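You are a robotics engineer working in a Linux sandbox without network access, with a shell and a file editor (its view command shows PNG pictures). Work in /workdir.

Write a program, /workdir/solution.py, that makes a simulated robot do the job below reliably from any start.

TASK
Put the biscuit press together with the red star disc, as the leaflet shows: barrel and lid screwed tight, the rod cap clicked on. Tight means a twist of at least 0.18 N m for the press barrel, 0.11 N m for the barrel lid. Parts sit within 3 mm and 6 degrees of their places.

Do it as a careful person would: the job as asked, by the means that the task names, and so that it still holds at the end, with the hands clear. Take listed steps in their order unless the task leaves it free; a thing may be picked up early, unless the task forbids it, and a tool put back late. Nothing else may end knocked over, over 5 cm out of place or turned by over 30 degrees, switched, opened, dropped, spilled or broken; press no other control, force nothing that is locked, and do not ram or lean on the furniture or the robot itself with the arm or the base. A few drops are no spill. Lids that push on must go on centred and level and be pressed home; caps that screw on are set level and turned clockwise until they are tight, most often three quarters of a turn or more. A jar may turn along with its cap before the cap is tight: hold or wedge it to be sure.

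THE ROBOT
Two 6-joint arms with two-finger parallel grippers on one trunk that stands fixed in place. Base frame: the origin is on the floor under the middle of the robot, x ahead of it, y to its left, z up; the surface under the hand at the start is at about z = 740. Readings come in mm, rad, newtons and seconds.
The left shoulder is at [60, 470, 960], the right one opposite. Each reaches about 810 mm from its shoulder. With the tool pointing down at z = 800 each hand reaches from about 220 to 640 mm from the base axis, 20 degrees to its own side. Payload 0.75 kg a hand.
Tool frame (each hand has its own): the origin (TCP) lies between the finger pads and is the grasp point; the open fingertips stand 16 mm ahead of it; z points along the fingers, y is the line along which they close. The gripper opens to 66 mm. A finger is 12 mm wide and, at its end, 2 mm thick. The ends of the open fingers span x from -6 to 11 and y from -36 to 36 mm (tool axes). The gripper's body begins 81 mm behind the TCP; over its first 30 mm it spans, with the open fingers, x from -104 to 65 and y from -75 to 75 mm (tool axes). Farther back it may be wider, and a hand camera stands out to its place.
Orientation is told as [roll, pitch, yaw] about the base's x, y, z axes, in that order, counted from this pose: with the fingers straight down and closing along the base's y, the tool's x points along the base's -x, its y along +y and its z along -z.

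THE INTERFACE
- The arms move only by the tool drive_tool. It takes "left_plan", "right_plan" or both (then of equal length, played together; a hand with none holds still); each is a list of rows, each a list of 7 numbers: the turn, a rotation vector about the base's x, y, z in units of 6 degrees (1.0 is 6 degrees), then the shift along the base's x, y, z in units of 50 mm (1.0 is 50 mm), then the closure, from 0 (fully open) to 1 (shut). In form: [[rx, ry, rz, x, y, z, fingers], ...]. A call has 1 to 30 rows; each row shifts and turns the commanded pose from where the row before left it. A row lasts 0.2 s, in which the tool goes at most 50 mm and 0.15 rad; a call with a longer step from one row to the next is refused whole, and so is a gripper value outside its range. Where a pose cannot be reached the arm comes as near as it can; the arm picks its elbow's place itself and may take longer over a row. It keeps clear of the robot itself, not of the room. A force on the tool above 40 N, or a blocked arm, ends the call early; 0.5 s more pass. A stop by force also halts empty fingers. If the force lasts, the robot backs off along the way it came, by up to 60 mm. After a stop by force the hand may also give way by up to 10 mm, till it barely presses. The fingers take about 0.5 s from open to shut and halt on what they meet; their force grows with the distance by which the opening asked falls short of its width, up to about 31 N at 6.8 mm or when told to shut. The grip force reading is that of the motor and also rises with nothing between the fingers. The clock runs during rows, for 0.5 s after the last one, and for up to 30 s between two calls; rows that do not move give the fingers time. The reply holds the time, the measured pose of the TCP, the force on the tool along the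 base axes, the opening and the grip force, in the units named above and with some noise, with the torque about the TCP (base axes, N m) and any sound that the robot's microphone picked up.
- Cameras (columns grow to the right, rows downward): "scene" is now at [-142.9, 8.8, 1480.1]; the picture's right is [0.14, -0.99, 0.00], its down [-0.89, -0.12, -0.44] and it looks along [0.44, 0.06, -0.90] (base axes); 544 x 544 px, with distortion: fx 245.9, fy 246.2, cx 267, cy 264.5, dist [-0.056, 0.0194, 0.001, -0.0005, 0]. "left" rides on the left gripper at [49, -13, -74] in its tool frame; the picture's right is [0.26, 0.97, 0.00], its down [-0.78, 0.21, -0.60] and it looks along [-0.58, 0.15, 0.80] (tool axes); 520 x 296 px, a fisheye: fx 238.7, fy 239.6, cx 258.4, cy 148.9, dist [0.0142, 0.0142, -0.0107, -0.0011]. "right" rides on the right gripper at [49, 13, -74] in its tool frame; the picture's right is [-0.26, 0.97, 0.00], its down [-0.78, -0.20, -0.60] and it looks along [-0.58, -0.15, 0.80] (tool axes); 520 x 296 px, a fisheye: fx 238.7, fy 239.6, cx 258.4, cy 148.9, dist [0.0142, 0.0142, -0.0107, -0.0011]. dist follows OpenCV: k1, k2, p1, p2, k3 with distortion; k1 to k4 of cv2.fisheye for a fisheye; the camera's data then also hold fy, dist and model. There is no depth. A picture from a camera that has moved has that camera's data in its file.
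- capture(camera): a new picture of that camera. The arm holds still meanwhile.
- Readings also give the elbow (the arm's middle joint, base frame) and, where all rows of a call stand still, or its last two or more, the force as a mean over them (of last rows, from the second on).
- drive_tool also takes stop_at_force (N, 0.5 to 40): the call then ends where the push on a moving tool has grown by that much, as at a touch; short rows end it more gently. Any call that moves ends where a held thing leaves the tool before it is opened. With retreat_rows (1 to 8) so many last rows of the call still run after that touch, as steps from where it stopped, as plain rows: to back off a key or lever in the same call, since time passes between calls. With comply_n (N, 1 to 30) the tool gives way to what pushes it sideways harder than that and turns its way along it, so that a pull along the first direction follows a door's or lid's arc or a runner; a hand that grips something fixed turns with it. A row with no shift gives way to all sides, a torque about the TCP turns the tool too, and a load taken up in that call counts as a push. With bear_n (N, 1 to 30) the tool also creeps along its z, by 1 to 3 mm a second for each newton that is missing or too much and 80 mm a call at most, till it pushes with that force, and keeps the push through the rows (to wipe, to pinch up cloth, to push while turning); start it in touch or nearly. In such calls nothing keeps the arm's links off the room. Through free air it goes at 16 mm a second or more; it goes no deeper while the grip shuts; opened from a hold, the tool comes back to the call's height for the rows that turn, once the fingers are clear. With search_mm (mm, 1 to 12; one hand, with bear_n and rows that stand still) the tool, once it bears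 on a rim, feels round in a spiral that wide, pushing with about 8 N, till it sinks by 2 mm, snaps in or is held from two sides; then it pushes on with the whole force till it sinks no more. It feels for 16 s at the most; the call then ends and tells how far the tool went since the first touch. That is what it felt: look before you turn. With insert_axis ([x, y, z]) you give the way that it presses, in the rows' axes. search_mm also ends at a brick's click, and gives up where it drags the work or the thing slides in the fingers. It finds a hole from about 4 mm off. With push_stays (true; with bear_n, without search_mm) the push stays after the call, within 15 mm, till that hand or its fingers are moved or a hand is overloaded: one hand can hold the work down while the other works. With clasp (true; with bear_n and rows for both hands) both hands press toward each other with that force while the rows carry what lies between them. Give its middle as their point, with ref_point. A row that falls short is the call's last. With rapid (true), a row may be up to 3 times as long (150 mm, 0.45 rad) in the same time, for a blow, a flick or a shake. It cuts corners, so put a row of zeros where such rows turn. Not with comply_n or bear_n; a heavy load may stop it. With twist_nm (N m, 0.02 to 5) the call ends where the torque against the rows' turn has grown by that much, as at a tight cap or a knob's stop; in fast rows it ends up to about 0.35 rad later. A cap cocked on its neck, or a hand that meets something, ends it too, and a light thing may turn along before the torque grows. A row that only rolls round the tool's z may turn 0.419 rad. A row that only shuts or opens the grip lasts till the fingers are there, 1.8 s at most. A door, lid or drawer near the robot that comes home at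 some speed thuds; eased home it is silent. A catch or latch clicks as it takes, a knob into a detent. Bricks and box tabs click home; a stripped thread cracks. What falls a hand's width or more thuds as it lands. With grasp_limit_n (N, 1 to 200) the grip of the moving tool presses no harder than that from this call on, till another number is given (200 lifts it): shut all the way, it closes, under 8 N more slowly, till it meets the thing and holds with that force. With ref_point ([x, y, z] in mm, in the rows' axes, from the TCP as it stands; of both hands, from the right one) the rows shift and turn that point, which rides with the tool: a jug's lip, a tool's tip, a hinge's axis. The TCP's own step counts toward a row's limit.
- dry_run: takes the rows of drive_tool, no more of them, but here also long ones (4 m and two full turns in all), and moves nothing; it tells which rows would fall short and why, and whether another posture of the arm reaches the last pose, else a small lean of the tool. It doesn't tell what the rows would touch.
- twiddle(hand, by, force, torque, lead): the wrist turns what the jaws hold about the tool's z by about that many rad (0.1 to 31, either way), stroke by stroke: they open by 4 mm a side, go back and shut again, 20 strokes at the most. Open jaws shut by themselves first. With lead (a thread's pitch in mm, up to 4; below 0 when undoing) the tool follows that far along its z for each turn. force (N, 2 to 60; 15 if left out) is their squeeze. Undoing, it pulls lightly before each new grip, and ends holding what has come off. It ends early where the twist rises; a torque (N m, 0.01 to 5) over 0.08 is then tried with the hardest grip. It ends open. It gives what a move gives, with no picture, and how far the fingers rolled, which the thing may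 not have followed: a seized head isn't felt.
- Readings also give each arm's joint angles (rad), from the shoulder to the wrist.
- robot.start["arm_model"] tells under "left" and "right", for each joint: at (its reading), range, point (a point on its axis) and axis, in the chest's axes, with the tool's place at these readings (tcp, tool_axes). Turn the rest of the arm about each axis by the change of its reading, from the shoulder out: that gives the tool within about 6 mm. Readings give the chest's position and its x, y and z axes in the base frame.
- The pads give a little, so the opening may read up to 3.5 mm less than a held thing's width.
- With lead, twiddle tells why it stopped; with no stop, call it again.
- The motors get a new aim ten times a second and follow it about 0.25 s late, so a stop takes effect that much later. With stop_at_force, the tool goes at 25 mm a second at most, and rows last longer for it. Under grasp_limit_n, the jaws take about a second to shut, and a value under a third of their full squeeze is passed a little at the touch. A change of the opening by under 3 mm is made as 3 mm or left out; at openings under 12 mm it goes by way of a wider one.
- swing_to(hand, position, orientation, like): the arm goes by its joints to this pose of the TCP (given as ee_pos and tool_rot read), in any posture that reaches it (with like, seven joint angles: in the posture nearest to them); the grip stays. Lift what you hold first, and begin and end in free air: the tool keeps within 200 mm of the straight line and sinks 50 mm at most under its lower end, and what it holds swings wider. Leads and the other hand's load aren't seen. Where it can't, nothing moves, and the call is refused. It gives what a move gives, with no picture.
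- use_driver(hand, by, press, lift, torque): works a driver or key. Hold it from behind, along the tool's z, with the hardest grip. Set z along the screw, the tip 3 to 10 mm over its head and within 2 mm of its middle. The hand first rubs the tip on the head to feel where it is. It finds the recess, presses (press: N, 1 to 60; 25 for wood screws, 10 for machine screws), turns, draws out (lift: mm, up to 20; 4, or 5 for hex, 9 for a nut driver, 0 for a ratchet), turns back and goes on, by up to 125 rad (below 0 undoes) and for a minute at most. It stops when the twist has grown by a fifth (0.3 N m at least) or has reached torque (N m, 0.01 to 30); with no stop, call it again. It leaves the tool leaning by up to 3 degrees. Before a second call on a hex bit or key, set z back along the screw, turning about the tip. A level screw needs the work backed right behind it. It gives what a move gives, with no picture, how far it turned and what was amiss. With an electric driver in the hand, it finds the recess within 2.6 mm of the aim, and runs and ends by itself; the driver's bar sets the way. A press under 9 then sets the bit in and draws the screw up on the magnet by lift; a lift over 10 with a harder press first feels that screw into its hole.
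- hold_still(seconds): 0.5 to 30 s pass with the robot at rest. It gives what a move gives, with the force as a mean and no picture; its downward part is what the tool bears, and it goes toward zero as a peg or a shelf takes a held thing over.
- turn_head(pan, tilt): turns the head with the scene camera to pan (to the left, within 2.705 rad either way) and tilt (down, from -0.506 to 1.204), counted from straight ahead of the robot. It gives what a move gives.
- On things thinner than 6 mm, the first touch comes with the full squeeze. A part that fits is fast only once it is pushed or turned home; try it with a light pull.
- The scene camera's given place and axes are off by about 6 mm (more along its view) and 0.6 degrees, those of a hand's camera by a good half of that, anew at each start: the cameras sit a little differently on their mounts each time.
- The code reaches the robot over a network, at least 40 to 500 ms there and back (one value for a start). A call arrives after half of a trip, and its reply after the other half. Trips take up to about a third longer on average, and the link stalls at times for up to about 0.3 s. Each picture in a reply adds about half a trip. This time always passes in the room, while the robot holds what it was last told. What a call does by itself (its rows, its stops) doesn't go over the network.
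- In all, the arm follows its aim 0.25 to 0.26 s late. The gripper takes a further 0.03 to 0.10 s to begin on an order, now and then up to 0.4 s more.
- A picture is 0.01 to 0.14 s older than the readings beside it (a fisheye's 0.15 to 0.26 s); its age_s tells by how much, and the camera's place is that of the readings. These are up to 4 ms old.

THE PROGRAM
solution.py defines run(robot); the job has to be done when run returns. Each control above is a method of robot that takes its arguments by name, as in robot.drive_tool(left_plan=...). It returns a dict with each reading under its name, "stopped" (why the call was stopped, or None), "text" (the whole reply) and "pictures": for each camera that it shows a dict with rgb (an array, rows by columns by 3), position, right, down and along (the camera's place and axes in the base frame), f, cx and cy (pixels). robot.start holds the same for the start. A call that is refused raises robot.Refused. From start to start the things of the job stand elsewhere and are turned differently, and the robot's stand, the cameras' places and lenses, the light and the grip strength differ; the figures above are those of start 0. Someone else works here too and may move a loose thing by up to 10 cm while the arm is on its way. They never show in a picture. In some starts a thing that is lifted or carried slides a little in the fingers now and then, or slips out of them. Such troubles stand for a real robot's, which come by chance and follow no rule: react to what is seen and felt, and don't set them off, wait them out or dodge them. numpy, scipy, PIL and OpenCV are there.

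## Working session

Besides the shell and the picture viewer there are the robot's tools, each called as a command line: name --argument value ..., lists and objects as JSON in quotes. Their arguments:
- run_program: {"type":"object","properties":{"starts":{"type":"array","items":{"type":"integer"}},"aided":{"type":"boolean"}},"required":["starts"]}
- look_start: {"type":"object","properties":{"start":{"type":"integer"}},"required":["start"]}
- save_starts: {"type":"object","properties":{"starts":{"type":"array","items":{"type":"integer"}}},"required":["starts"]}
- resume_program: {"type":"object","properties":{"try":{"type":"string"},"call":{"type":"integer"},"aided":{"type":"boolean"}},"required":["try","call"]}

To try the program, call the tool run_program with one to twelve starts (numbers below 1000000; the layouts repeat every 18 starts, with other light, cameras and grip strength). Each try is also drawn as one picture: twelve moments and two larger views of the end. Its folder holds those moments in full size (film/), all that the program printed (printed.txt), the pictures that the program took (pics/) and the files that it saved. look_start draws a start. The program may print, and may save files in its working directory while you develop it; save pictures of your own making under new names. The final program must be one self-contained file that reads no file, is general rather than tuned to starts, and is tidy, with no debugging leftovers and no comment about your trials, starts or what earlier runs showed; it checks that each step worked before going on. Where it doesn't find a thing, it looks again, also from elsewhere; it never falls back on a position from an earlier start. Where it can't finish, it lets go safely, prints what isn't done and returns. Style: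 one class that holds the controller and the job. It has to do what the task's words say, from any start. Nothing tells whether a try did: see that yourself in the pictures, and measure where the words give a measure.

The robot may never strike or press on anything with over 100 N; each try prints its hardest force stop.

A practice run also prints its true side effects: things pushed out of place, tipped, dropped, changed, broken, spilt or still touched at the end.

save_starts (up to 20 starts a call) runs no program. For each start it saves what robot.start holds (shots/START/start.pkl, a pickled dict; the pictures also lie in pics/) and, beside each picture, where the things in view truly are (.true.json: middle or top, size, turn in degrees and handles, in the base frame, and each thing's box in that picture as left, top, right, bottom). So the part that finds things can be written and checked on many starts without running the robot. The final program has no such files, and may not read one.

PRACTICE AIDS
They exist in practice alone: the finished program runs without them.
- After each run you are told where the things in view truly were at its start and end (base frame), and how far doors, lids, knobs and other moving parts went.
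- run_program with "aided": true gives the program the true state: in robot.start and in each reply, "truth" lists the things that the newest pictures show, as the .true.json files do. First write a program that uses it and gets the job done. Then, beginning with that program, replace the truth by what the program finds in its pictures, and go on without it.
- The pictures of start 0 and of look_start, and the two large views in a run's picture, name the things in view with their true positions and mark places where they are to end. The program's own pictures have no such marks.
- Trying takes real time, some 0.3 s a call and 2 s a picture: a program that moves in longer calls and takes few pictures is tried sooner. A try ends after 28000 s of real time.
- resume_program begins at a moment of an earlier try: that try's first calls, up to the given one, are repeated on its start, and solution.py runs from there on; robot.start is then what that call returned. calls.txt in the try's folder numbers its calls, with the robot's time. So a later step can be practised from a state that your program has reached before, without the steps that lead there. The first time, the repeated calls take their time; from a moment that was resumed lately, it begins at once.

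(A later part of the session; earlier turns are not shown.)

```bash
cd /workdir && cat src/c_find.py
```

```text
    # ---- Finding

    def map_table(self):
        """Finds the leaflet, and the table between it and the boards, in the scene camera's picture."""
        picture = develop(self.robot.capture(camera="scene")["pictures"]["scene"])
        pixels = project(picture, carry(inverse(picture.given), GROUND))
        classes = colour_classes(picture, table_colour(picture))
        bare = (blur(sample(classes["table"] * (picture.smooth[..., 0] < 240), pixels), 4) > 0.5).astype(np.uint8)
        extent = cv2.convexHull(cv2.findNonZero(cv2.morphologyEx(bare, cv2.MORPH_OPEN, np.ones((15, 15)))))
        self.beyond_table = grown(cv2.fillConvexPoly(np.ones_like(bare), extent, 0), 8) * (np.abs(GROUND[..., 1]) > 480)
        taken = cv2.morphologyEx(1 - bare, cv2.MORPH_CLOSE, np.ones((7, 7)))
        taken = grown(cv2.morphologyEx(taken, cv2.MORPH_OPEN, np.ones((61, 61))), 2)
        self.bare_table = (1 - taken) * (np.abs(GROUND[..., 1]) < 520)
        paper = sample(classes["white"], pixels)
        best = (0.5, None)
        for yaw in np.arange(-30, 31, 2) * DEG:
            depth, side = stencil(260, yaw)
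            low, side = (depth > 0) & (depth < 40), np.abs(side)
            merit = zone_mean(paper, (1.0, low & (side < 205)), (-0.7, (depth < 0) & (depth > -20) & (side < 205)),
                              (0.3, low & (side > 180) & (side < 210)), (-0.6, low & (side > 215) & (side < 245)))
            foot = GROUND.reshape(-1, 3)[merit.argmax()]
            best = max(best, (merit.max(), pose(turn(yaw * UP), foot)), key=lambda option: option[0])
        if best[1] is not None:
            self.put("leaflet", None, best[1], np.diag([18, 12, 3, 1 * DEG, 1 * DEG, 2 * DEG])**2)

    def open_ground(self):
        """The mask of the table as far as it is within reach and not behind the leaflet."""
        mask = (np.min([spacing_from(arm.shoulder) for arm in self.arms.values()], 0) < 720) > self.beyond_table
        if "leaflet" in self.bodies:
            depth, side, _ = np.moveaxis(carry(inverse(self.where("leaflet")), GROUND), -1, 0)
            mask &= (depth < 30) | (np.abs(side) > 200 + 0.15 * depth)
        return mask

    def colours(self, picture):
        if picture.classes is None:
            if picture.hand not in self.table_colours:
                self.table_colours[picture.hand] = table_colour(picture)
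            picture.classes = colour_classes(picture, self.table_colours[picture.hand])
        return picture.classes

    def unclaimed(self, picture, name):
        """The mask of the pixels that show neither a hand nor another part."""
        pieces = [corners for corners, _ in self.blockers(name, picture.camera, picture.hand)[1]]
        for other in (self.bodies.keys() & PROFILES.keys()) - {name, *self.riders(name)}:
            pieces += part_pieces(other, self.relative(other, picture.camera)[0])
        return 1 - grown(cover(picture, pieces), 1)

    def candidates(self, picture, free, name):
        """Points on the sight lines to the patches that may be a part's mark, each with its height on the part."""
        mark, classes, points = MARKS[name], self.colours(picture), GROUND + 18 * UP
        pixels = project(picture, carry(inverse(self.where(picture.camera)), points))
        signs = [(mark.colour, mark.radius, (mark.low + mark.high) / 2, classes["table"] + classes["wood"])]
        if name == "grip":  # on a board, only its hole gives it away
            signs.insert(0, ("hole", 4, mark.high, 0.45 * classes["wood"]))
        for colour, radius, height, around in signs:
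            patch, around = (sample(plan * free.astype(np.float32), pixels, cv2.BORDER_CONSTANT)
                             for plan in (classes[colour], around))
            response = blur(patch, 0.55 * radius) - blur(patch, 1.3 * radius)
            response *= ramp(blur(around, 2 * radius), 0.15, 0.4) * self.open_ground() * in_picture(picture, pixels)
            peaks = (response > 0.08) & (response == cv2.dilate(response, np.ones((9, 9))))
            yield from ((point, height) for point in points[peaks][np.argsort(-response[peaks])[:4]])

    def evidence(self, picture, free, name, fit):
        """How well a fit and the picture explain each other; nothing if the colours are wrong."""
        if (fit is None or fit.merit < 0.35
                or in_picture(picture, project(picture, carry(fit.pose, SKINS[name]))).mean() < 0.8):
            return 0
        mark, classes = MARKS[name], self.colours(picture)
        patch = cover(picture, [carry(fit.pose, drum(mark.radius, mark.low, mark.high))]) > 0
        whole = cover(picture, part_pieces(name, fit.pose))
        around = grown(whole, 5) > grown(whole, 2)
        own, ground = classes[mark.colour], classes["table"] + classes["wood"]
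        if free[whole > 0].mean() < 0.75 or ground[around].mean() < 0.33 or (own * free)[patch].mean() < mark.share:
            return 0
        found = self.where(picture.camera) @ fit.pose
        rise = found[2, 2]
        alike = np.maximum(own, 1 - free) if name == "grip" else own
        if alike[around].mean() > 0.27 and (name in ("cap", "piston") or name == "grip" and rise < 0.7):
            return 0  # it is the corner of a shadow, a board or the leaflet
        top = fit.pose @ shift(z=HEIGHT[name])
        if name == "lid" and abs(rise) < 0.5 and inverse(top)[2, 3] > 0:
            middle, rim = np.median(shades(picture, top, (14, 26)), axis=1)
            if middle < 0.65 * rim:
                return 0  # what is taken for its top is its mouth
        facing = (fit.normals @ circle(1, 0)[:6, :2].T)**4
        if (fit.support @ facing / facing.sum(0)).min() < 0.66 * fit.score and name != "rod":
            return 0  # it is borne out by edges of one direction only
        drawn = np.zeros_like(whole)
        drawn[tuple(fit.pixels.round().astype(int).T[::-1])] = 1
        edges = picture.edges * grown(whole, 2) * free
        explained = (edges * grown(drawn, 1)).sum() / edges.sum()
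        evidence = (fit.merit + 0.04 * (rise > np.cos(10 * DEG))) * fit.count / (fit.count + 30) * (0.4 + explained)
        return evidence - max(evidence - LEAST_EVIDENCE, 0) * (1 - self.credit(name, found))

    def credit(self, name, part):
        """How much a sighting of a part counts: less where earlier ones weren't borne out from near."""
        middle = carry(part, UP[None] * HEIGHT[name] / 2)[0]
        return 0.3**sum(other == name and np.linalg.norm((place - middle)[:2]) < 35 for other, place in self.let_downs)

    def detect(self, picture, name, least=LEAST_EVIDENCE):
        """Looks all over a picture for a part that lies loose, in any way that it may lie."""
        if name == "rod":
            return self.spot_rod(picture, least)
        mark, camera, free = MARKS[name], self.where(picture.camera), self.unclaimed(picture, name)
        best = None
        for point, height in self.candidates(picture, free, name):
            spread = slack(5, 5, 3 if len(mark.tilts) == 1 else 8, height)
            ray = unit(point - camera[:3, 3])
            for axis in resting_axes(mark.tilts):
                guess = pose(align(UP, axis)) @ shift(z=-height)
                rise = BOARD_Z - carry(guess, SKINS[name])[:, 2].min() - camera[2, 3]
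                guess = shift(*(camera[:3, 3] + ray * rise / ray[2])) @ guess
                along = np.r_[ray @ guess[:3, :3], 0, 0, 0]
                fit = self.match(picture, name, inverse(camera) @ guess, spread + 12**2 * np.outer(along, along))
                evidence = self.evidence(picture, free, name, fit)
                if evidence > least:
                    best, least = fit, evidence
            if best and least > SURE_EVIDENCE:
                break
        self.last_fit = best
        if best:
            self.enter(picture, name, best)
            self.bodies[name].evidence = least
        return best is not None

    def fallen_rod(self, name):
        return name == "rod" and self.bodies[name].parent is None and abs(self.where(name)[2, 2]) < 0.5

    def spot_rod(self, picture, least, nearby=False):
        """Looks for the lying rod by the grey streak along its middle, since its flanks mirror the table."""
        classes, points = self.colours(picture), GROUND + 10 * UP
        pixels = project(picture, carry(inverse(self.where(picture.camera)), points))
        hidden = 1 - np.float32(sample(self.unclaimed(picture, "rod"), pixels) * in_picture(picture, pixels))
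        grey, ground = sample(classes["grey"], pixels), sample(classes["table"] + classes["wood"], pixels)
        streaks = cv2.morphologyEx(grey, cv2.MORPH_TOPHAT, np.ones((9, 9))) * (1 - hidden)
        streaks *= ramp(blur(ground, 12), 0.1, 0.3)
        yaws, allowed = np.arange(0, 180, 3) * DEG, self.open_ground()
        if nearby:
            yaws = np.arctan2(*self.where("rod")[1::-1, 2]) + np.arange(-12, 13) * DEG
            allowed = spacing_from(self.middle("rod")) < 45
        options = []
        for yaw in yaws:
            along, across = np.abs(stencil(96, yaw))
            core = ramp(across, 4, 1) * ramp(along, 80.5, 78.5)
            flanks = ramp(np.abs(across - 10), 4, 2) * (along < 80)
            beyond = ramp(across, 4, 1) * ramp(np.abs(along - 88), 8, 6)
            merit = zone_mean(streaks, (1, core), (-1, flanks), (-0.1, beyond))
            rating = allowed * (merit + zone_mean(hidden, (0.35, core)))
            options.append((rating.max(), merit.flat[rating.argmax()], rating.argmax(), yaw))
        _, merit, cell, yaw = max(options)
        along, across = stencil(96, yaw)
        ends = [(side, (np.abs(along - 63 * side) < 14) & (np.abs(across) < 7)) for side in (-1, 1)]
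        if not nearby and zone_mean(streaks, *ends).flat[cell] > 0:  # the thin end is the rod's top
            yaw += np.pi
        found = pose(align(UP, turn(yaw * UP)[:, 0]), points.reshape(-1, 3)[cell]) @ shift(z=-HEIGHT["rod"] / 2)
        evidence = LEAST_EVIDENCE + 0.3 * (merit - (0.12 if nearby else 0.3)) * self.credit("rod", found)
        self.trace('streak', nearby, merit, points.reshape(-1, 3)[cell], found[:2, 2] * 100, self.true("rod"))
        if evidence > least:
            self.put("rod", None, found, slack(3, 5, 3, 140))
            self.bodies["rod"].evidence = SURE_EVIDENCE if nearby else evidence
        return evidence > least

    def enter(self, picture, name, fit):
        """Takes in a part that was detected, afresh unless it lies as it was thought to."""
        found, as_known = self.where(picture.camera) @ fit.pose, False
        if name in self.bodies and self.bodies[name].parent is None:
            known = self.where(name)
            same = found @ END_OVER_END.get(name, np.eye(4)) if found[:3, 2] @ known[:3, 2] < -0.7 else found
            same = pose(align(known[:3, 2], same[:3, 2]) @ known[:3, :3], same[:3, 3])
            change, found = inverse(found) @ same, same
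            fit.pose, fit.information = fit.pose @ change, adjoint(change).T @ fit.information @ adjoint(change)
            as_known = np.linalg.norm((found - known)[:3, 3]) < 40 and angle(found[:3, 2], known[:3, 2]) < 12 * DEG
        if not (as_known and self.fuse(picture, name, fit)):
            self.put(name, None, found, slack(60, 60, 30), STANDING if name == "racked rod" else None)
            self.fuse(picture, name, fit)
            self.settle(name)

    def scan(self, hand, names):
        """Checks the named parts in a new picture, and looks for better places for those in doubt."""
        picture = self.take_picture(hand)
        for name in [name for name in names if name in self.bodies and not self.fallen_rod(name)]:
            fit = self.track(picture, name)
            evidence = self.evidence(picture, self.unclaimed(picture, name), name, fit)
            if evidence > LEAST_EVIDENCE and self.fuse(picture, name, fit):
                body = self.bodies[name]
                body.evidence = max(evidence, body.evidence) + 0.05 * self.credit(name, self.where(name))
        for name in names:
            if self.certainty(name) < SURE_EVIDENCE:
                self.detect(picture, name, max(self.certainty(name), LEAST_EVIDENCE))
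        if "leaflet" in self.bodies:
            free = 1 - grown(1 - self.unclaimed(picture, "leaflet"), 4)
            picture.maps = [maps * free for maps in picture.maps]
            self.sight_edges(picture, "leaflet", 5, 2 * DEG)

    def certainty(self, name):
        return self.bodies[name].evidence if name in self.bodies else 0

    def settle(self, name):
        """Tells the filter that a part rests on the table or a board; the ring and the rod stand upright."""
        part = self.where(name)
        floor, doubt = {"ring": (TABLE_Z, 1), "racked rod": (BOARD_Z, 1)}.get(name, (BOARD_Z + 5 * ("disc" in name), 5))
        resting = shift(z=floor - carry(part, SKINS[name])[:, 2].min()) @ part
        row = np.r_[part[2, :3], 0, 0, 0] / doubt
        information = np.outer(row, row)
        if len(MARKS[name].tilts) == 1 and part[2, 2] > np.cos(12 * DEG):
            resting = pose(align(part[:3, 2], UP) @ part[:3, :3], (*part[:2, 3], floor))
            information[3:5, 3:5] += np.eye(2) / (0.4 * doubt * DEG)**2
        self.correct(name, None, resting, information)

    def overviews(self):
        """Brings the hands in turn to poses from which they overlook the table."""
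        for x, y, lean in SURVEY:
            for hand in HANDS:
                side = np.sign(self.arms[hand].shoulder[1])
                tool = pose(turn([0, -lean * DEG, 0]) @ TOOL_DOWN, (x, y * side, 1000))
                q, cost = self.rate_poses(hand, tool[None, None], OPEN, self.obstacles(hand, other_arm=False))
                if np.isfinite(cost[0]) and not self.riders(hand):
                    self.make_room(hand, tool[:3, 3])
                    self.set_fingers(hand, OPEN)
                    self.travel(hand, q[0])
                    yield hand

    def survey(self):
        """Calibrates the cameras, maps the table and finds the parts."""
        for hand in HANDS:
            self.set_fingers(hand, OPEN)
            self.sight_edges(self.take_picture(hand), hand, 0.25, 0.2 * DEG)
            self.swing_by_robot(hand, self.home(hand))
        self.map_table()
        for count, hand in enumerate(self.overviews()):
            self.scan(hand, AT_THE_START)
            if count >= 3 and min(map(self.certainty, AT_THE_START)) > LEAST_EVIDENCE + 0.05:
                break

    def views_of(self, point, distances):
        """Brings a free hand to look down on a point from several sides."""
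        free = [hand for hand in HANDS if not self.riders(hand)]
        hand = min(free, key=lambda side: np.linalg.norm(self.where(side)[:3, 3] - point))
        self.make_room(hand, point)
        x, y, _ = self.arms[hand].shoulder - point
        for aside in (0, 55 * DEG, -55 * DEG):
            if self.watch(hand, point, np.arctan2(y, x) + aside, 2, distances, (0, 12, 24)):
                yield hand

    def find_loose(self, name):
        """Looks for a part round its last place, and then all over the table."""
        views = self.overviews()
        self.base_placed &= name != self.base
        if name in self.bodies:
            self.attach(name, None)
            self.bodies[name].play = STANDING if name == "racked rod" else free_play(name)
            views = chain(self.views_of(np.r_[self.middle(name)[:2], BOARD_Z], (290, 330)), views)
        for hand in views:
            self.scan(hand, [name])
            if self.certainty(name) > GOOD_EVIDENCE:
                break
        if not self.certainty(name):
            if name in SEATS:  # the press is the place to look next
                self.put(name, self.base, shift(z=SEATS[name].end), SEATS[name].play)
            raise RuntimeError(f"the {name} can't be found")
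        self.bodies[name].evidence = SURE_EVIDENCE

    def seat(self, name, local, doubt):
        """Tells the filter that a part is on the press, at a pose whose height is known to `doubt`."""
        self.put(name, self.base, local, 6 * SEATS[name].play + slack(0, doubt, 0), SEATS[name].play)
        self.bodies[name].evidence = SURE_EVIDENCE

    def find_on_press(self, name):
        """Looks for a part on the press: where it should be, else wherever it may have come to rest there."""
        if name == "disc":  # its edges hardly show down in the ring, so it is checked by colour and by touch
            self.seat(name, shift(z=20), 0.3)
            return True
        body = self.bodies[name]
        guesses = [(body.local, LEAST_SCORE + 0.05)] if body.parent == self.base else []
        guesses += [(shift(z=z), GOOD_SCORE) for z in np.arange(SEATS[name].low + 3, SEATS[name].entry + 8, 9)]
        point, last = carry(self.where(self.base) @ guesses[0][0], UP[None] * HEIGHT[name] / 2)[0], self.where(name)
        near = [hand for hand in HANDS if np.linalg.norm(self.where(hand + " camera")[:3, 3] - point) < 270]
        near.sort(key=lambda hand: np.linalg.norm(self.where(hand)[:3, 3] - point))
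        press_seen = False
        for hand in chain(near, self.views_of(point, (190, 220, 250))):
            picture, fits = self.take_picture(hand), []
            press_seen |= bool(self.observe(picture, self.base))
            for guess, least in guesses:
                self.seat(name, guess, 2.5)
                fit = self.track(picture, name)
                if fit and fit.count > 50 and fit.score > least:
                    fits.append((fit.merit - least, guess, fit))
                    if least < GOOD_SCORE and fit.score > GOOD_SCORE + 0.05:
                        break
            if fits and press_seen:
                _, guess, fit = max(fits, key=lambda option: option[0])
                self.seat(name, guess, 2.5)
                if self.fuse(picture, name, fit):
                    return True
            self.put(name, None, last, free_play(name))
        if not press_seen:
            self.attach(name, body.parent)
            self.doubt(self.base, "has gone")
        return False

    def locate(self, name):
        """Looks for a part unless its place is well known."""
        if self.certainty(name) > GOOD_EVIDENCE:
            return
        near = name in SEATS and name in self.bodies and np.linalg.norm(self.relative(name, self.base)[0][:2, 3]) < 40
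        if not (near and self.find_on_press(name)):
            self.find_loose(name)

    def doubt(self, name, trouble):
        """Gives up on the present attempt; the part will be looked for in the next."""
        self.bodies[name].evidence = 0
        raise RuntimeError(f"the {name} {trouble}")

    def let_down(self, name):
        self.let_downs.append((name, self.middle(name)))
        self.doubt(name, "isn't as it was seen")

    def free_spot(self, radius, cost, ignore):
        """The spot of least cost among those with bare table all round; the ignored parts are about to move."""
        bare = self.bare_table.copy()
        for name in (self.bodies.keys() & PROFILES.keys()) - set(ignore):
            shadow = (carry(self.where(name), SKINS[name]) - GROUND[0, 0])[:, 1::-1] / CELL
            cv2.fillConvexPoly(bare, cv2.convexHull(shadow.astype(np.int32)), 0)
        room = CELL * cv2.distanceTransform(np.pad(bare, 1), cv2.DIST_L2, 5)[1:-1, 1:-1]
        cost = cost + 3 * np.maximum(radius + 30 - room, 0) + 20 * np.maximum(radius + 12 - room, 0)
        return GROUND.reshape(-1, 3)[cost.argmin()]
```

```bash
cd /workdir && cat src/f_job.py
```

```text
    # ---- Handling

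    def holder(self, name):
        parent = self.bodies[name].parent if name in self.bodies else None
        return parent if parent in HANDS else None

    def around(self, hand, name, place):
        """The obstacles to putting a part at a place; the press is none if that is where it goes."""
        onto_press = np.linalg.norm((place - self.where(self.base))[:2, 3]) < 15
        return self.obstacles(hand, [name, *self.riders(name), *self.stack() * int(onto_press)], other_arm=False)

    def plan_grasp(self, name, holds, places, part=None):
        """Picks hand, hold and opening so that the part can be taken and brought to the poses `places`."""
        part = self.where(name) if part is None else part
        floor = min(BOARD_Z, carry(part, SKINS[name])[:, 2].min())
        options = []
        for hand, (rank, hold) in product(HANDS, enumerate(holds)):
            if self.riders(hand) not in ([], [name]):
                continue
            spin, lean = (grid.ravel() for grid in np.meshgrid(SPINS, np.array(hold.leans) * DEG))
            grasps = grasp_pose(hold, spin, lean)
            cost = 0.4 * np.arange(len(hold.leans)) + (4 if holds is HOLDS["rod"] else 0.5) * rank
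            if len(places):
                stages = np.array([place @ grasps for place in places])
                there = self.rate_poses(hand, stages, 2 * hold.radius + 10, self.around(hand, name, places[-1]),
                                        TABLE_Z - 3)[1]
                cost += there.reshape(len(hold.leans), -1).min(1)
            cost = np.repeat(cost, len(SPINS))
            stages = np.array([part @ grasps @ shift(z=-back) for back in (hold.standoff + 30, hold.standoff, 0)])
            points = self.obstacles(hand, [name], other_arm=False)
            for width, penalty in ((min(OPEN, 2 * hold.radius + 20), 0), (2 * hold.radius + 9, 1.5)):
                q, here = self.rate_poses(hand, stages, width, points, floor)
                best = (cost + here).argmin()
                options.append(Record(cost=(cost + here)[best] + penalty, hand=hand, q=q[best], width=width,
                                      tool=part @ grasps[best], lean=lean[best], hold=hold))
        return min(options, key=lambda option: option.cost)

    def plan_carry(self, hand, name, places):
        """The posture, and its cost, for bringing a held part to the poses `places`, turned about its axis at will."""
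        spins = pose(turn(SPINS[:, None] * UP))
        stages = np.array([place @ spins @ inverse(self.bodies[name].local) for place in places])
        q, cost = self.rate_poses(hand, stages, self.arms[hand].width + 6, self.around(hand, name, places[-1]),
                                  TABLE_Z - 6)
        cost += 0.3 * q[:, 5]**2
        return Record(cost=cost.min(), q=q[cost.argmin()])

    def grasp_target(self, name, plan):
        """The planned grasp, brought onto the part's latest pose."""
        part = self.where(name)
        closing = part[:3, :3].T @ plan.tool[:3, 1]
        return part @ grasp_pose(plan.hold, np.array(np.arctan2(-closing[0], closing[1])), plan.lean)

    def recognise(self, hand, name, afresh=False):
        """Looks at a part, and at what it sits on, from near. Afresh, every way that it may lie is tried."""
        picture, parent = self.take_picture(hand), self.bodies[name].parent
        if parent is not None:
            self.observe(picture, parent)
        elif afresh and len(MARKS[name].tilts) > 1:
            tracked = self.evidence(picture, self.unclaimed(picture, name), name, self.track(picture, name))
            if self.detect(picture, name, max(tracked + 0.03, LEAST_EVIDENCE)):
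                return True
        return self.observe(picture, name)

    def approach(self, name, holds, places):
        """Brings the open fingers round a part, guided by the hand's camera."""
        for _ in range(4):
            plan = self.plan_grasp(name, holds, places)
            if not np.isfinite(plan.cost):
                raise RuntimeError(f"the {name} can't be taken as it lies")
            hand, hold, before = plan.hand, plan.hold, self.where(name)
            self.make_room(hand, plan.tool[:3, 3])
            self.set_fingers(hand, OPEN)
            self.travel(hand, plan.q)
            if not self.recognise(hand, name, afresh=True):
                self.let_down(name)
            now = self.where(name)
            if np.linalg.norm((now - before)[:3, 3]) < 20 and angle(now[:3, 2], before[:3, 2]) < 9 * DEG:
                break
        else:
            self.let_down(name)
        self.line(hand, self.grasp_target(name, plan) @ shift(z=-hold.standoff))
        if not self.recognise(hand, name):
            self.line(hand, self.where(hand) @ shift(z=-30))
            self.let_down(name)
        self.set_fingers(hand, plan.width)
        target = self.grasp_target(name, plan)
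        self.trim(hand, target @ shift(z=-hold.standoff), hold.point, 1.5)
        self.line(hand, target @ shift(z=-1), speed=5)
        if not self.fallen_rod(name):
            self.recognise(hand, name)
            self.trim(hand, self.grasp_target(name, plan), hold.point, 0.7, 1.1 if hold.point[2] > 13 else 0.7)
        self.arms[hand].hold = hold
        return hand

    def grip(self, hand, name):
        """Shuts the fingers on a part, which they draw to their middle. It can still slide and swivel there."""
        body, hold, fallen = self.bodies[name], self.arms[hand].hold, self.fallen_rod(name)
        self.attach(name, hand)
        if fallen:
            self.touch_down(hand)
        self.set_fingers(hand, 0)
        if fallen and hold.radius < 4 and 7.6 < self.arms[hand].width < 11:  # that is the thick end
            self.let_go(hand, None)
            self.reverse(name)
        self.check_hold(hand, name)
        self.loosen(name, slack(1, 0.7, 2, hold.height))
        centre = carry(body.local, hold.height * UP[None])[0] * (1, 0, 1)
        axis = body.local[:3, 2]
        pinched = pose(align(axis, unit(axis * (1, 0, 1))) @ body.local[:3, :3], centre) @ shift(z=-hold.height)
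        closing = pinched[1, :3]
        rows = np.array([np.r_[closing, 0, 0, 0] / 0.5, np.r_[0, 0, 0, np.cross(UP, closing)] / (1 * DEG)])
        rows = rows @ adjoint(shift(z=-hold.height))
        self.correct(name, hand, pinched, rows.T @ rows)
        body.play = spread_at(inverse(body.local) @ shift(*hold.point), [1, 0.2, 1.3, 0.4 * DEG, 2 * DEG, 0.4 * DEG])

    def check_hold(self, hand, name):
        """Ends the attempt if the fingers' opening says that they don't hold the part; it is taken to have fallen."""
        if abs(self.arms[hand].width - 1.92 * self.arms[hand].hold.radius + 0.5) > 3.5:
            self.let_go(hand, None, back=25)
            if self.bodies[name].parent is None:
                part = self.where(name)
                self.bodies[name].local = shift(z=min(0, BOARD_Z - carry(part, SKINS[name])[:, 2].min())) @ part
            self.doubt(name, "isn't between the fingers")

    def let_go(self, hand, parent, back=45.0, opening=10.0):
        """Opens a little and draws the fingers back."""
        self.relax(hand)
        for name in self.riders(hand):
            self.attach(name, parent)
            self.bodies[name].play = free_play(name)
            self.loosen(name, slack(1, 1, 1))
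        self.set_fingers(hand, self.arms[hand].width + opening)
        self.line(hand, self.where(hand) @ shift(z=-back), speed=6)

    def lift(self, hand, name):
        """Grips a part and lifts it clear of what it lies on or in, unless it is on its way into the press."""
        on_press = name in self.riders(self.base)
        self.grip(hand, name)
        if not self.entered(name):
            rise = SEATS[name].entry + 15 - self.height_of(name) if on_press else 45 if name == "rod" else 30
            self.line(hand, shift(z=rise) @ self.where(hand), speed=6)
            self.check_hold(hand, name)
        self.look(hand, [name])
        return hand

    def take(self, name, places):
        """Gets a part into a hand in such a way that it can be brought to the poses `places`."""
        for _ in range(3):
            hand = self.holder(name)
            if hand is None:
                self.locate(name)
                if np.isfinite(self.plan_grasp(name, HOLDS[name], places).cost):
                    hand = self.lift(self.approach(name, HOLDS[name], places), name)
            if hand is not None:
                self.check_hold(hand, name)
                if (any(self.arms[hand].hold is hold for hold in HOLDS[name])
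                        and np.isfinite(self.plan_carry(hand, name, places).cost)):
                    return hand
            self.restage(name, places)
        raise RuntimeError(f"the {name} can't be taken in a way that suits")

    def restage(self, name, places):
        """Takes a part in any way, and puts it down at a spot from which it can be brought to `places`."""
        hand, options = self.holder(name), []
        cost = 0.2 * spacing_from(self.middle(name)) + 3 * np.maximum(330 - GROUND[..., 0], 0)
        cost += 3 * np.maximum(170 - spacing_from(self.middle(self.base)), 0) * (name != self.base)
        for arm in self.arms.values():
            spot = self.free_spot(np.hypot(RADIUS[name], HEIGHT[name] / 2),
                                  cost + np.abs(spacing_from(arm.shoulder) - 380), [name])
            for rest in resting_poses(name, spot):
                way = [shift(z=35) @ rest, rest]
                onward = self.plan_grasp(name, HOLDS[name], places, rest).cost + 2 * (rest[2, 2] < 0.5)
                if np.isfinite(onward):
                    plan = self.plan_carry(hand, name, way) if hand else self.plan_grasp(name, SPARE_HOLDS[name], way)
                    options.append((onward + plan.cost, way))
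        cost, way = min(options, key=lambda option: option[0], default=(np.inf, None))
        if not np.isfinite(cost):
            self.doubt(name, "can't be moved as it lies")
        self.set_down(hand or self.lift(self.approach(name, SPARE_HOLDS[name], way), name), name, way)

    def carry_to(self, hand, name, places):
        plan = self.plan_carry(hand, name, places)
        if not np.isfinite(plan.cost):
            raise RuntimeError(f"the {name} can't be brought to its place as it is held")
        self.make_room(hand, places[0][:3, 3])
        self.travel(hand, plan.q)
        self.check_hold(hand, name)

    def tool_for(self, hand, name, place):
        """The tool pose that brings a held part onto the axis and height of `place` with the least turn."""
        part = self.where(name)
        goal = pose(align(part[:3, 2], place[:3, 2]) @ part[:3, :3], place[:3, 3])
        return goal @ inverse(self.bodies[name].local)

    def set_down(self, hand, name, way):
        """Puts a held part on the table, at the last of the poses `way`."""
        self.carry_to(hand, name, way)
        self.look(hand, [name])
        above = self.tool_for(hand, name, shift(z=8) @ way[-1])
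        self.line(hand, above)
        self.trim(hand, above, self.arms[hand].hold.point, 1.2)
        self.line(hand, shift(z=-12) @ above, speed=2.5, touching=True)
        self.let_go(hand, None)
        self.loosen(name, slack(2, 2, 3))
        if not self.look(hand, [name])[name]:
            self.doubt(name, "didn't stay where it was put")
        self.bodies[name].evidence = SURE_EVIDENCE

    # ---- Fitting

    def level(self, height, guide=None):
        """The pose on a guide's axis, or the press's, at a height above the press's foot."""
        axis = self.where(guide or self.base)
        return axis @ shift(z=(carry(self.where(self.base), height * UP[None])[0] - axis[:3, 3]) @ axis[:3, 2])

    def height_of(self, name):
        return self.relative(name, self.base)[0][2, 3]

    def entered(self, name, off=7.0, tilt=12 * DEG):
        """Whether a part is on the press's axis and has begun to go in."""
        part = self.relative(name, self.base)[0]
        return (name in SEATS and np.linalg.norm(part[:2, 3]) < off and part[2, 2] > np.cos(tilt)
                and SEATS[name].low - 5 < part[2, 3] < SEATS[name].entry - 2)

    def seated(self, name):
        seat = SEATS[name]
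        return self.entered(name, 4.0, seat.lean) and seat.low < self.height_of(name) < seat.high

    def way_in(self, name):
        return [self.level(SEATS[name].entry + 18), self.level(SEATS[name].end)]

    def supervise(self, hand, name, bearing):
        """Sets the other hand's camera on the place where a held part goes in."""
        point = self.level(min(SEATS[name].entry, self.height_of(name)))[:3, 3]
        side = np.sign(self.arms[OTHER[hand]].shoulder[1])
        self.watch(OTHER[hand], point, side * bearing, 25, drop=max(self.height_of(name) - SEATS[name].end, 0))

    def line_up(self, hand, name, guide, mouth, aside, tolerance):
        """Holds a part just over a mouth, from where the shoulder alone takes it in; both cameras check."""
        names = [*self.stack(), name]
        foot = self.bodies[name].local[:3, 3]
        for _ in range(5):
            self.check_hold(hand, name)
            views = [self.look(side, names) for side in (OTHER[hand], hand)]
            for needed in (self.base, name):
                if not any(view[needed] for view in views):
                    self.doubt(needed, "doesn't show")
            entry = self.level(mouth, guide) @ shift(*aside)
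            way = self.rates(hand, entry[:3, 3])[:, 1]
            hover = shift(*(HOVER * way / way[2])) @ entry
            miss = inverse(hover) @ self.where(name)
            self.trace('miss', miss[:3, 3], angle(miss[:3, 2], UP) / DEG)
            off = np.linalg.norm(miss[:2, 3])
            if off < tolerance and abs(miss[2, 3]) < 1.5 and miss[2, 2] > np.cos(1.5 * DEG):
                return
            target = self.tool_for(hand, name, hover)
            if miss[2, 3] > 5:
                if off > 2:
                    self.line(hand, shift(z=miss[2, 3] - 2) @ target, speed=4)
                self.line(hand, shift(z=1.5) @ target, speed=5)
            self.trim(hand, target, foot, tolerance)
            if off < 1.5 and abs(miss[2, 3]) < 3:
                return

    def feed(self, hand, name, guide, mouth, depth, tolerance, force=0.0):
        """Gets a held part `depth` deep into a narrow mouth, trying round about while it is held up."""
        arm = self.arms[hand]
        if self.height_of(name) < mouth - depth - 1:
            return
        for count, aside in enumerate(SEARCH):
            if count % 2:
                self.supervise(hand, name, BEARINGS[count // 2 % 3])
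            self.line_up(hand, name, guide, mouth, aside * tolerance, tolerance)
            rate = -self.rates(hand, self.where(name)[:3, 3])[2, 1]
            for extra in (1, 3):
                step = (self.height_of(name) - mouth + depth + extra) / rate
                self.drive(hand, arm.q + np.outer([0.5, 1], [0, step, 0, 0, 0, 0]), touching=True)
                self.trace('sank', name, mouth, self.relative(name, self.base)[0][:3, 3], self.reply[hand + "_ft_force"], self.true(name, "ring"))
                if self.height_of(name) < mouth - depth:
                    return
            if force:
                lowest = self.where(hand)[2, 3] - (self.height_of(name) - mouth + depth)
                self.press(hand, self.where(name)[:3, 3], force, lowest)
                self.trace('pressed', name, mouth, self.relative(name, self.base)[0][:3, 3], self.reply[hand + "_ft_force"], self.true(name, "ring"))
                if self.height_of(name) < mouth - depth:
                    return
                self.relax(hand)
            self.drive(hand, [arm.q - [0, (mouth + HOVER - min(self.height_of(name), mouth)) / rate, 0, 0, 0, 0]])
        if name == "cap":
            self.reverse(name)
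        raise RuntimeError(f"the {name} doesn't go in")

    def lower(self, hand, name, guide, height, force=0.0):
        """Lowers a held part along its guide in stages, until it is at a height or held up against a force."""
        load, step = min(max(self.push(hand) - 3, 0), force), 12
        for _ in range(40):
            self.check_hold(hand, name)
            before = self.height_of(name)
            if before < height + 1.5:
                break
            stage = max(height, before - step)
            stopped = self.line(hand, self.tool_for(hand, name, self.level(stage, guide)), speed=4, touching=True,
                                load=load * self.share(hand, self.where(name)[:3, 3]))
            self.trace('lowered', name, stage, load, self.relative(name, self.base)[0][:3, 3], self.reply[hand + "_ft_force"], self.true(name, "ring"))
            now = self.height_of(name)
            if stopped or now > before - 1.5 and (load >= force or self.push(hand) > force):
                break
            load = np.clip(load + 0.45 * (now - stage), 0, force)
            step = 12 if self.push(hand) < 19 else 6

    def bring(self, name):
        """Fetches a part and holds it over the press, seen from two sides by the other hand; None if it sits already."""
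        hand = self.holder(name)
        if hand is None or not self.entered(name):
            self.place_press()
        if hand is None:
            self.locate(name)
            if self.seated(name):
                return None
        places = self.way_in(name)
        hand = self.take(name, places)
        if not self.entered(name):
            self.carry_to(hand, name, places)
        self.supervise(hand, name, BEARINGS[1])
        self.look(OTHER[hand], [*self.stack(), name])
        self.supervise(hand, name, BEARINGS[2])
        return hand

    def release(self, hand, name, height, **how):
        """Lets go of a part on the press, and checks that it comes to sit at about a height.

        One that is held up well above its place is drawn back instead.
        """
        seat = SEATS[name]
        if name != "piston" and self.holder(name) and self.height_of(name) > seat.high + 2:
            self.relax(hand)
            self.line(hand, shift(z=seat.entry + 12 - self.height_of(name)) @ self.where(hand), speed=4)
            raise RuntimeError(f"the {name} is held up")
        self.let_go(hand, self.base, **how)
        self.put(name, self.base, shift(z=height), seat.play)
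        self.locate(name)
        for side in (OTHER[hand], hand):
            self.look(side, self.stack())
        self.trace('confirm', name, height, self.relative(name, self.base)[0][:3, 3], angle(self.relative(name, self.base)[0][:3, 2], UP) / DEG)
        if not self.seated(name):
            raise RuntimeError(f"the {name} doesn't sit right")

    def screw(self, name, torque, height):
        """Turns a part clockwise, stroke by stroke, until it takes a torque, and checks that it is down at a height.

        The hand's push holds the press on the table. It is raised as long as the press turns along too early.
        """
        self.seat(name, shift(z=self.height_of(name)), 1.5)
        hold = SCREWING_HOLDS[name]
        hand = self.approach(name, [hold], [])
        arm, force, twists = self.arms[hand], 10.0, [0.0] * 3
        for _ in range(9):
            self.drive(hand, np.linspace(arm.q, np.r_[arm.q[:5], -STROKE], 12)[1:])
            self.look(hand, self.stack())
            target = self.grasp_target(name, Record(tool=self.where(hand), hold=hold, lean=0.0))
            self.trim(hand, target, hold.point, 0.8)
            start = self.where(hand)[:3, 3]
            self.set_fingers(hand, 0)
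            self.check_hold(hand, name)
            tight, anchor = False, start
            while arm.q[5] < STROKE - 0.2 and not tight and len(twists) < 150:
                self.press(hand, self.where(name)[:3, 3], force, start[2] - 9)
                roll = 0.2 if twists[-1] > 0.11 else min(1.1, STROKE - arm.q[5])
                self.aim_along(hand, [arm.aim + [0, 0, 0, 0, 0, roll]] * 3)
                self.check_hold(hand, name)
                twists.append(self.reply[hand + "_ft_torque"][2])
                self.trace('turned', arm.q[5], twists[-1], (arm.aim - arm.q - arm.bias)[5] * 1e3, self.reply[hand + "_ee_pos"], self.reply[hand + "_ft_force"], self.true(name, "ring"))
                tight = min(twists[-3:]) > 0.11 and np.mean(sorted(twists[-5:])[-2:]) > torque
                if twists[-1] < 0.11:
                    anchor = self.where(hand)[:3, 3]
                elif np.linalg.norm((self.where(hand)[:3, 3] - anchor)[:2]) > 8:
                    break  # the press has wandered so far that the hand pulls it sideways
                elif twists[-1] < torque + 0.02:
                    force = min(force + 3, 27)
            self.loosen(self.base, slack(3, 0, 0))
            if tight:
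                self.release(hand, name, height, back=hold.standoff)
                if abs(self.height_of(name) - height) < 3:
                    return
                break
            self.relax(hand)
            self.set_fingers(hand, OPEN)
            self.loosen(name, slack(0.2, 2, 0))
        raise RuntimeError(f"the {name} isn't screwed home")
```

```bash
cd /workdir && cat src/g_steps.py src/e_plan.py
```

```text
    # ---- The job

    def place_press(self):
        """Stands the ring, with what is on it, where both hands reach well above it, unless it is about there."""
        name = self.base
        if not self.holder(name):
            self.locate(name)
        if self.base_placed:
            return
        cost = np.max([spacing_from(arm.shoulder) for arm in self.arms.values()], 0)
        cost += 3 * np.maximum(310 - GROUND[..., 0], 0)
        site = shift(*self.free_spot(RADIUS[name], cost, self.stack() + sum(map(self.riders, HANDS), [])))
        miss = inverse(site) @ self.where(name)
        self.trace('site', site[:3, 3], miss[:3, 3])
        if self.holder(name) or np.linalg.norm(miss[:2, 3]) > 25 or miss[2, 2] < np.cos(4 * DEG):
            way = [shift(z=30) @ site, site]
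            self.set_down(self.take(name, way), name, way)
        part = self.where(name)
        upright = pose(align(part[:3, 2], UP) @ part[:3, :3], (*part[:2, 3], TABLE_Z))
        self.correct(name, None, upright, np.diag([0, 0, 1 / 0.3, 1 / (0.2 * DEG), 1 / (0.2 * DEG), 0])**2)
        self.bodies[name].play, self.base_placed = STANDING, True

    def fit_disc(self):
        """The disc is let fall from inside the ring's mouth. Then its colour is checked, and its height is felt."""
        if hand := self.bring("disc"):
            self.feed(hand, "disc", None, 40, 1.8, 0.6)
            self.let_go(hand, "ring", opening=8)
        self.seat("disc", shift(z=20), 0.3)
        hand = self.approach("ring", [OVER_THE_DISC], [])
        above, picture = self.where(hand), self.take_picture(hand)
        face = cover(picture, [carry(self.relative("disc", picture.camera)[0], circle(20, 8))]) > 0
        self.trace('red', self.colours(picture)["red"][face].mean())
        if self.colours(picture)["red"][face].mean() < 0.3:
            self.find_loose("disc")
            raise RuntimeError("the disc isn't in the ring")
        self.line(hand, shift(z=-24) @ above, speed=2.5, touching=True)
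        self.relax(hand)
        aslant = above[2, 3] - self.where(hand)[2, 3] < 18.5
        self.trace('felt', 49 - above[2, 3] + self.where(hand)[2, 3], self.true("disc", "ring"))
        self.line(hand, above, speed=5)
        if aslant:
            self.free_disc(hand)
        self.let_go(hand, None, opening=OPEN)
        if aslant:
            raise RuntimeError("the disc stands aslant in the ring")

    def free_disc(self, hand):
        """Lifts the low side of a wedged disc: the shut fingertips stroke up its hole's wall, to each side in turn."""
        self.set_fingers(hand, 0)
        for way in circle(1, 0)[self.random.integers(3)::3]:
            self.look(hand, ["ring"])
            above = self.grasp_target("ring", Record(tool=self.where(hand), hold=OVER_THE_DISC, lean=0.0))
            self.trim(hand, shift(z=-6) @ above, OVER_THE_DISC.point, 1.2)
            for aside, depth in ((0, 23), (7, 23), (14, 12), (10, 0)):
                self.line(hand, shift(*aside * way - depth * UP) @ above, speed=2.5)
                self.trace('stroke', self.where(hand)[:3, 3] - above[:3, 3] + 49 * UP, self.true("disc", "ring"))
            self.loosen("ring", slack(6, 0, 0))

    def fit_barrel(self):
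        if hand := self.bring("barrel"):
            self.feed(hand, "barrel", None, 40, 3, 0.8)
            self.lower(hand, "barrel", None, 33)
            self.release(hand, "barrel", 35)
        self.screw("barrel", 0.28, 28)
        self.merge(["ring", "disc", "barrel"], "open press")

    def fit_piston(self):
        """The piston is a push fit. It is started here, and the rod pushes it home."""
        if hand := self.bring("piston"):
            self.feed(hand, "piston", None, 128, 6, 0.7, 28)
            self.lower(hand, "piston", None, 111, 28)
            self.release(hand, "piston", self.height_of("piston"), opening=6)

    def fit_rod(self):
        if "rod" not in self.bodies:
            self.locate("racked rod")
            hand = self.approach("racked rod", HOLDS["rod"][:1], self.way_in("rod"))
            self.put("socket", None, self.where("racked rod"), STANDING)
            self.merge(["racked rod"], "rod")
            self.lift(hand, "rod")
        if hand := self.bring("rod"):
            self.feed(hand, "rod", "piston", self.height_of("piston") + 38, 7, 1.0, 12)
            self.lower(hand, "rod", None, 31, 28)
            self.seat("piston", shift(z=np.clip(self.height_of("rod") - 13, 28, self.height_of("piston"))), 0.5)
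            self.release(hand, "rod", 41)
        del self.bodies["piston"]

    def fit_lid(self):
        """The lid's hole passes the rod's tip and then its shoulder before the lid meets the barrel."""
        if hand := self.bring("lid"):
            self.feed(hand, "lid", "rod", 187, 7, 0.8)
            self.lower(hand, "lid", "rod", 159)
            self.feed(hand, "lid", "rod", 153, 7, 0.6)
            self.lower(hand, "lid", None, 133)
            self.feed(hand, "lid", None, 128, 2.5, 0.8)
            self.lower(hand, "lid", None, 121)
            self.release(hand, "lid", 124, back=70)
        self.screw("lid", 0.2, 116)
        self.merge(["open press", "lid"], "closed press")
        self.put("rod", self.base, shift(z=41), slack(0.3, 1, 0.2), slack(0.1, 0.4, 0.06))

    def fit_grip(self):
        if hand := self.bring("grip"):
            self.feed(hand, "grip", "rod", 200, 6, 0.6, 10)
            self.lower(hand, "grip", "rod", 165, 10)
            self.release(hand, "grip", 167)
        self.merge(["rod", "grip"], "plunger")
        self.snapped = False

    def fit_cap(self):
        """The cap is pressed on as it is held; if the fingers slide before it snaps, their tips press on its top."""
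        if hand := self.bring("cap"):
            self.feed(hand, "cap", "plunger", 200, 4, 0.5)
            self.lower(hand, "cap", "plunger", 191)
            self.snap_on(hand, (10, 15, 20), 4)
            self.release(hand, "cap", 192)
        if not self.snapped:
            self.seat("cap", shift(z=192.5), 1)
            hand = self.approach("cap", [OVER_THE_CAP], [])
            self.set_fingers(hand, 0)
            self.line(hand, shift(z=-9) @ self.where(hand), speed=2, touching=True)
            self.snap_on(hand, (12, 18, 24, 29, 33), 7)
            self.release(hand, "cap", 192, opening=OPEN)
        if not self.snapped:
            raise RuntimeError("the cap wasn't heard to click")

    def snap_on(self, hand, forces, travel):
        lowest = self.where(hand)[2, 3] - travel
        for force in forces:
            if not self.snapped:
                self.press(hand, self.level(200, "plunger")[:3, 3], force, lowest)
                self.trace('snap_on', force, self.where(hand)[2, 3] - lowest, self.reply[hand + "_ft_force"], self.true("cap", "ring"))

    def persist(self, step):
        """Tries a step again and again, each time from where things have got to; returns what is amiss, if anything."""
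        for _ in range(ATTEMPTS):
            try:
                return step()
            except Exception as trouble:
                self.trace('SETBACK', step.__name__, trouble)
                amiss = str(trouble)
        return amiss

    def stand_clear(self):
        """Puts down whatever is still held and takes the hands away."""
        for hand in HANDS:
            for name in self.riders(hand):
                if self.entered(name):
                    self.let_go(hand, self.base)
                else:
                    self.check_hold(hand, name)
                    self.restage(name, [])
        for hand in sorted(HANDS, key=lambda side: -self.where(side)[2, 3]):
            self.park(hand)

    def assemble(self):
        steps = {"find the parts": self.survey, "put in the red disc": self.fit_disc,
                 "screw in the barrel": self.fit_barrel, "put in the piston": self.fit_piston,
                 "put in the rod": self.fit_rod, "screw on the lid": self.fit_lid,
                 "put on the grip": self.fit_grip, "click on the cap": self.fit_cap}
        for count, step in enumerate(steps.values()):
            if amiss := self.persist(step):
                print(f"Stopped because {amiss}. Not done: {', '.join(list(steps)[count:])}.")
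                break
            self.trace('CHECKPOINT', step.__name__)
        if amiss := self.persist(self.stand_clear):
            print(f"The hands may not be clear, because {amiss}.")

    # ---- Planning

    def obstacles(self, hand, ignore=(), other_arm=True, drop=0.0):
        """Points on everything that a hand has to keep clear of; the other hand is about to go down by `drop`."""
        carried = {hand, *self.riders(hand)}
        points = [carry(self.where(name), SKINS[name]) for name, body in self.bodies.items()
                  if name in SKINS and name not in ignore and body.parent not in carried]
        points.append(np.linspace((PLATE_X, -600, PLATE_Z), (PLATE_X, 600, PLATE_Z), 120))
        if other_arm:
            arm = self.arms[OTHER[hand]]
            for corners in hand_pieces(arm.width):
                edges = np.linspace(corners[:, None], corners[None], 5).reshape(-1, 3)
                edges = carry(self.where(OTHER[hand]), np.unique(edges.round(), axis=0))
                points += [edges - UP * depth for depth in np.linspace(0, drop, 1 + int(np.ceil(drop / 35)))]
            elbow, wrist, _, _ = links(arm.shoulder, arm.q)
            points += [np.linspace(elbow, wrist, 10) + 45 * way for way in np.vstack([np.eye(3), -np.eye(3)])]
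        return np.vstack(points)

    def clearance(self, tools, width, points, load=None, floor=BOARD_Z):
        """The least gap at each tool pose; the hand's body has to keep 10 mm more than the fingers."""
        pieces = hand_pieces(width) + ([] if load is None else [load])
        gaps = np.full(len(tools), 60.0)
        for i, corners in enumerate(pieces):
            extra = 10 if 2 <= i < 2 + len(HAND_BOXES) else 0
            placed = carry(tools, corners)
            gaps = np.minimum(gaps, placed[..., 2].min(1) - (BOARD_Z if extra else floor) - extra)
            gaps = np.minimum(gaps, np.maximum(placed[..., 0] - PLATE_X, placed[..., 2] - PLATE_Z).min(1) - 10)
            planes = np.unique(ConvexHull(corners).equations.round(3), axis=0).astype(np.float32)
            for k in np.flatnonzero(gaps > -5):
                near = points[((points > placed[k].min(0) - 40) & (points < placed[k].max(0) + 40)).all(1)]
                if len(near):
                    local = (near - tools[k, :3, 3]) @ tools[k, :3, :3]
                    gaps[k] = min(gaps[k], (local @ planes[:, :3].T + planes[:, 3]).max(1).min() - extra)
        return gaps

    def load(self, hand):
        for name in self.riders(hand):
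            return carry(self.bodies[name].local, drum(RADIUS[name], 0, HEIGHT[name]))

    def home(self, hand):
        side = np.sign(self.arms[hand].shoulder[1])
        return np.array([-side * 0.5, -0.55, 2.1, 0.0, 1.45, 0.0])

    def route(self, hand, goal):
        """The postures on a way to a goal that is clear of everything known, or None."""
        arm = self.arms[hand]
        points, load = self.obstacles(hand), self.load(hand)

        def gaps(path):
            return self.clearance(forward(arm.shoulder, path + arm.error[:6]), arm.width, points, load)

        def raised(q, rise):
            tool = forward(arm.shoulder, q + arm.error[:6])
            inward = unit((arm.shoulder - tool[:3, 3]) * (1, 1, 0))
            lifted = self.nearest_posture(hand, shift(*(rise * (UP + 0.35 * inward))) @ tool, q)
            return np.clip(lifted, JOINT_LOW, JOINT_HIGH)

        routes = [[]] + [route for rise in (40, 90, 150) for route in (
            [raised(arm.q, rise)], [raised(goal, rise)], [raised(arm.q, rise), raised(goal, rise)])]
        for _ in range(40):
            middle = raised(arm.q + (goal - arm.q) * self.random.random(6), 80)
            middle[:3] += (self.home(hand) - middle)[:3] * self.random.random(3)
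            routes.append([raised(arm.q, 60 * self.random.random()), middle,
                           raised(goal, 60 * self.random.random())])
        ends = gaps(np.array([arm.q, goal]))
        best = (-np.inf, None)
        for route in routes:
            stops = [arm.q, *route, goal]
            path = np.vstack([np.linspace(a, b, int(np.abs((b - a) * (3, 3, 3, 1.5, 1.5, 1)).max() / 0.12) + 2)
                              for a, b in zip(stops, stops[1:])])
            tips = forward(arm.shoulder, path)[:, :3, 3]
            needed = np.minimum(np.min([ends[i] - 1 + 0.15 * np.linalg.norm(tips - tips[-i], axis=1)
                                        for i in (0, 1)], axis=0), 20)
            best = max(best, ((gaps(path) - needed).min(), stops[1:]), key=lambda option: option[0])
            if best[0] > 0:
                break
        return best[1] if best[0] > -10 else None

    def follow(self, hand, route):
        if route is None:
            raise RuntimeError(f"there is no clear way for the {hand} hand")
        for q in route:
            if self.swing(hand, q):
                raise RuntimeError(f"the {hand} arm was stopped on its way")

    def travel(self, hand, goal):
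        self.follow(hand, self.route(hand, goal))

    def park(self, hand):
        if np.abs(self.arms[hand].q - self.home(hand))[:3].max() > 0.1:
            self.travel(hand, np.r_[self.home(hand)[:5], np.clip(self.arms[hand].q[5], -0.5, 0.5)])

    def make_room(self, hand, point):
        other = OTHER[hand]
        if np.linalg.norm((self.where(other)[:3, 3] - point)[:2]) < 330:
            self.park(other)

    def rate_poses(self, hand, stages, width, points, floor=BOARD_Z):
        """Costs of short moves, each given as its tool poses (stage, move, 4, 4), and their first postures."""
        q, cost = self.postures(hand, stages)
        cost = cost.max(0) + np.where(np.abs(np.diff(q, axis=0)).max((0, 3), initial=0) > 1.2, np.inf, 0)
        cost += 0.1 * np.abs(q[0] - self.arms[hand].q)[..., 3:].sum(-1)
        q, cost = q[0, np.arange(len(cost)), cost.argmin(1)], cost.min(1)
        for tools in stages[::-1]:
            live = np.flatnonzero(np.isfinite(cost))
            gaps = self.clearance(tools[live], width, points, floor=floor)
            cost[live] += np.where(gaps < 0, np.inf, 4 * np.exp(-np.abs(gaps) / 4)) / len(stages)
        return q, cost

    def watch(self, hand, target, bearing, weight, distances=(135, 165, 200, 250), leans=(10, 22, 34, 46, 58),
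              drop=0.0):
        """Brings a hand's camera to look at a point from about a bearing, past the other hand; False if it can't."""
        way, lean, distance = (grid.ravel() for grid in np.meshgrid(
            np.arange(0, 360, 12) * DEG, np.array(leans) * DEG, distances))
        camera = self.bodies[hand + " camera"].local[:3, 3]
        sight = unit([-0.45, -camera[1] / 110, 0.89])
        rotation = turn(way[:, None] * UP) @ TOOL_DOWN @ turn(lean[:, None] * (0, -1, 0))
        tools = pose(rotation, target) @ pose(position=-camera - distance[:, None] * sight)
        eyes = carry(tools, camera[None])[:, 0]
        q, cost = self.rate_poses(hand, tools[None], OPEN + 24, self.obstacles(hand, drop=drop))
        cost += (distance / 110)**2 + ((lean - np.mean(leans) * DEG) / (25 * DEG))**2
        cost += 20 * (eyes[:, 0] < PLATE_X + 10)
        cost += weight * angle((eyes - target)[:, :2], (np.cos(bearing), np.sin(bearing)))**2
        for corners in hand_pieces(self.arms[OTHER[hand]].width)[2:]:
            cost += 20 * behind_piece(carry(self.where(OTHER[hand]), corners), eyes, target, 8)
        self.set_fingers(hand, OPEN)
        for _ in range(4):
            best = cost.argmin()
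            route = self.route(hand, q[best]) if np.isfinite(cost[best]) else None
            if route is not None:
                self.follow(hand, route)
                return True
            cost[np.linalg.norm(eyes - eyes[best], axis=1) < 50] = np.inf
        return False
```

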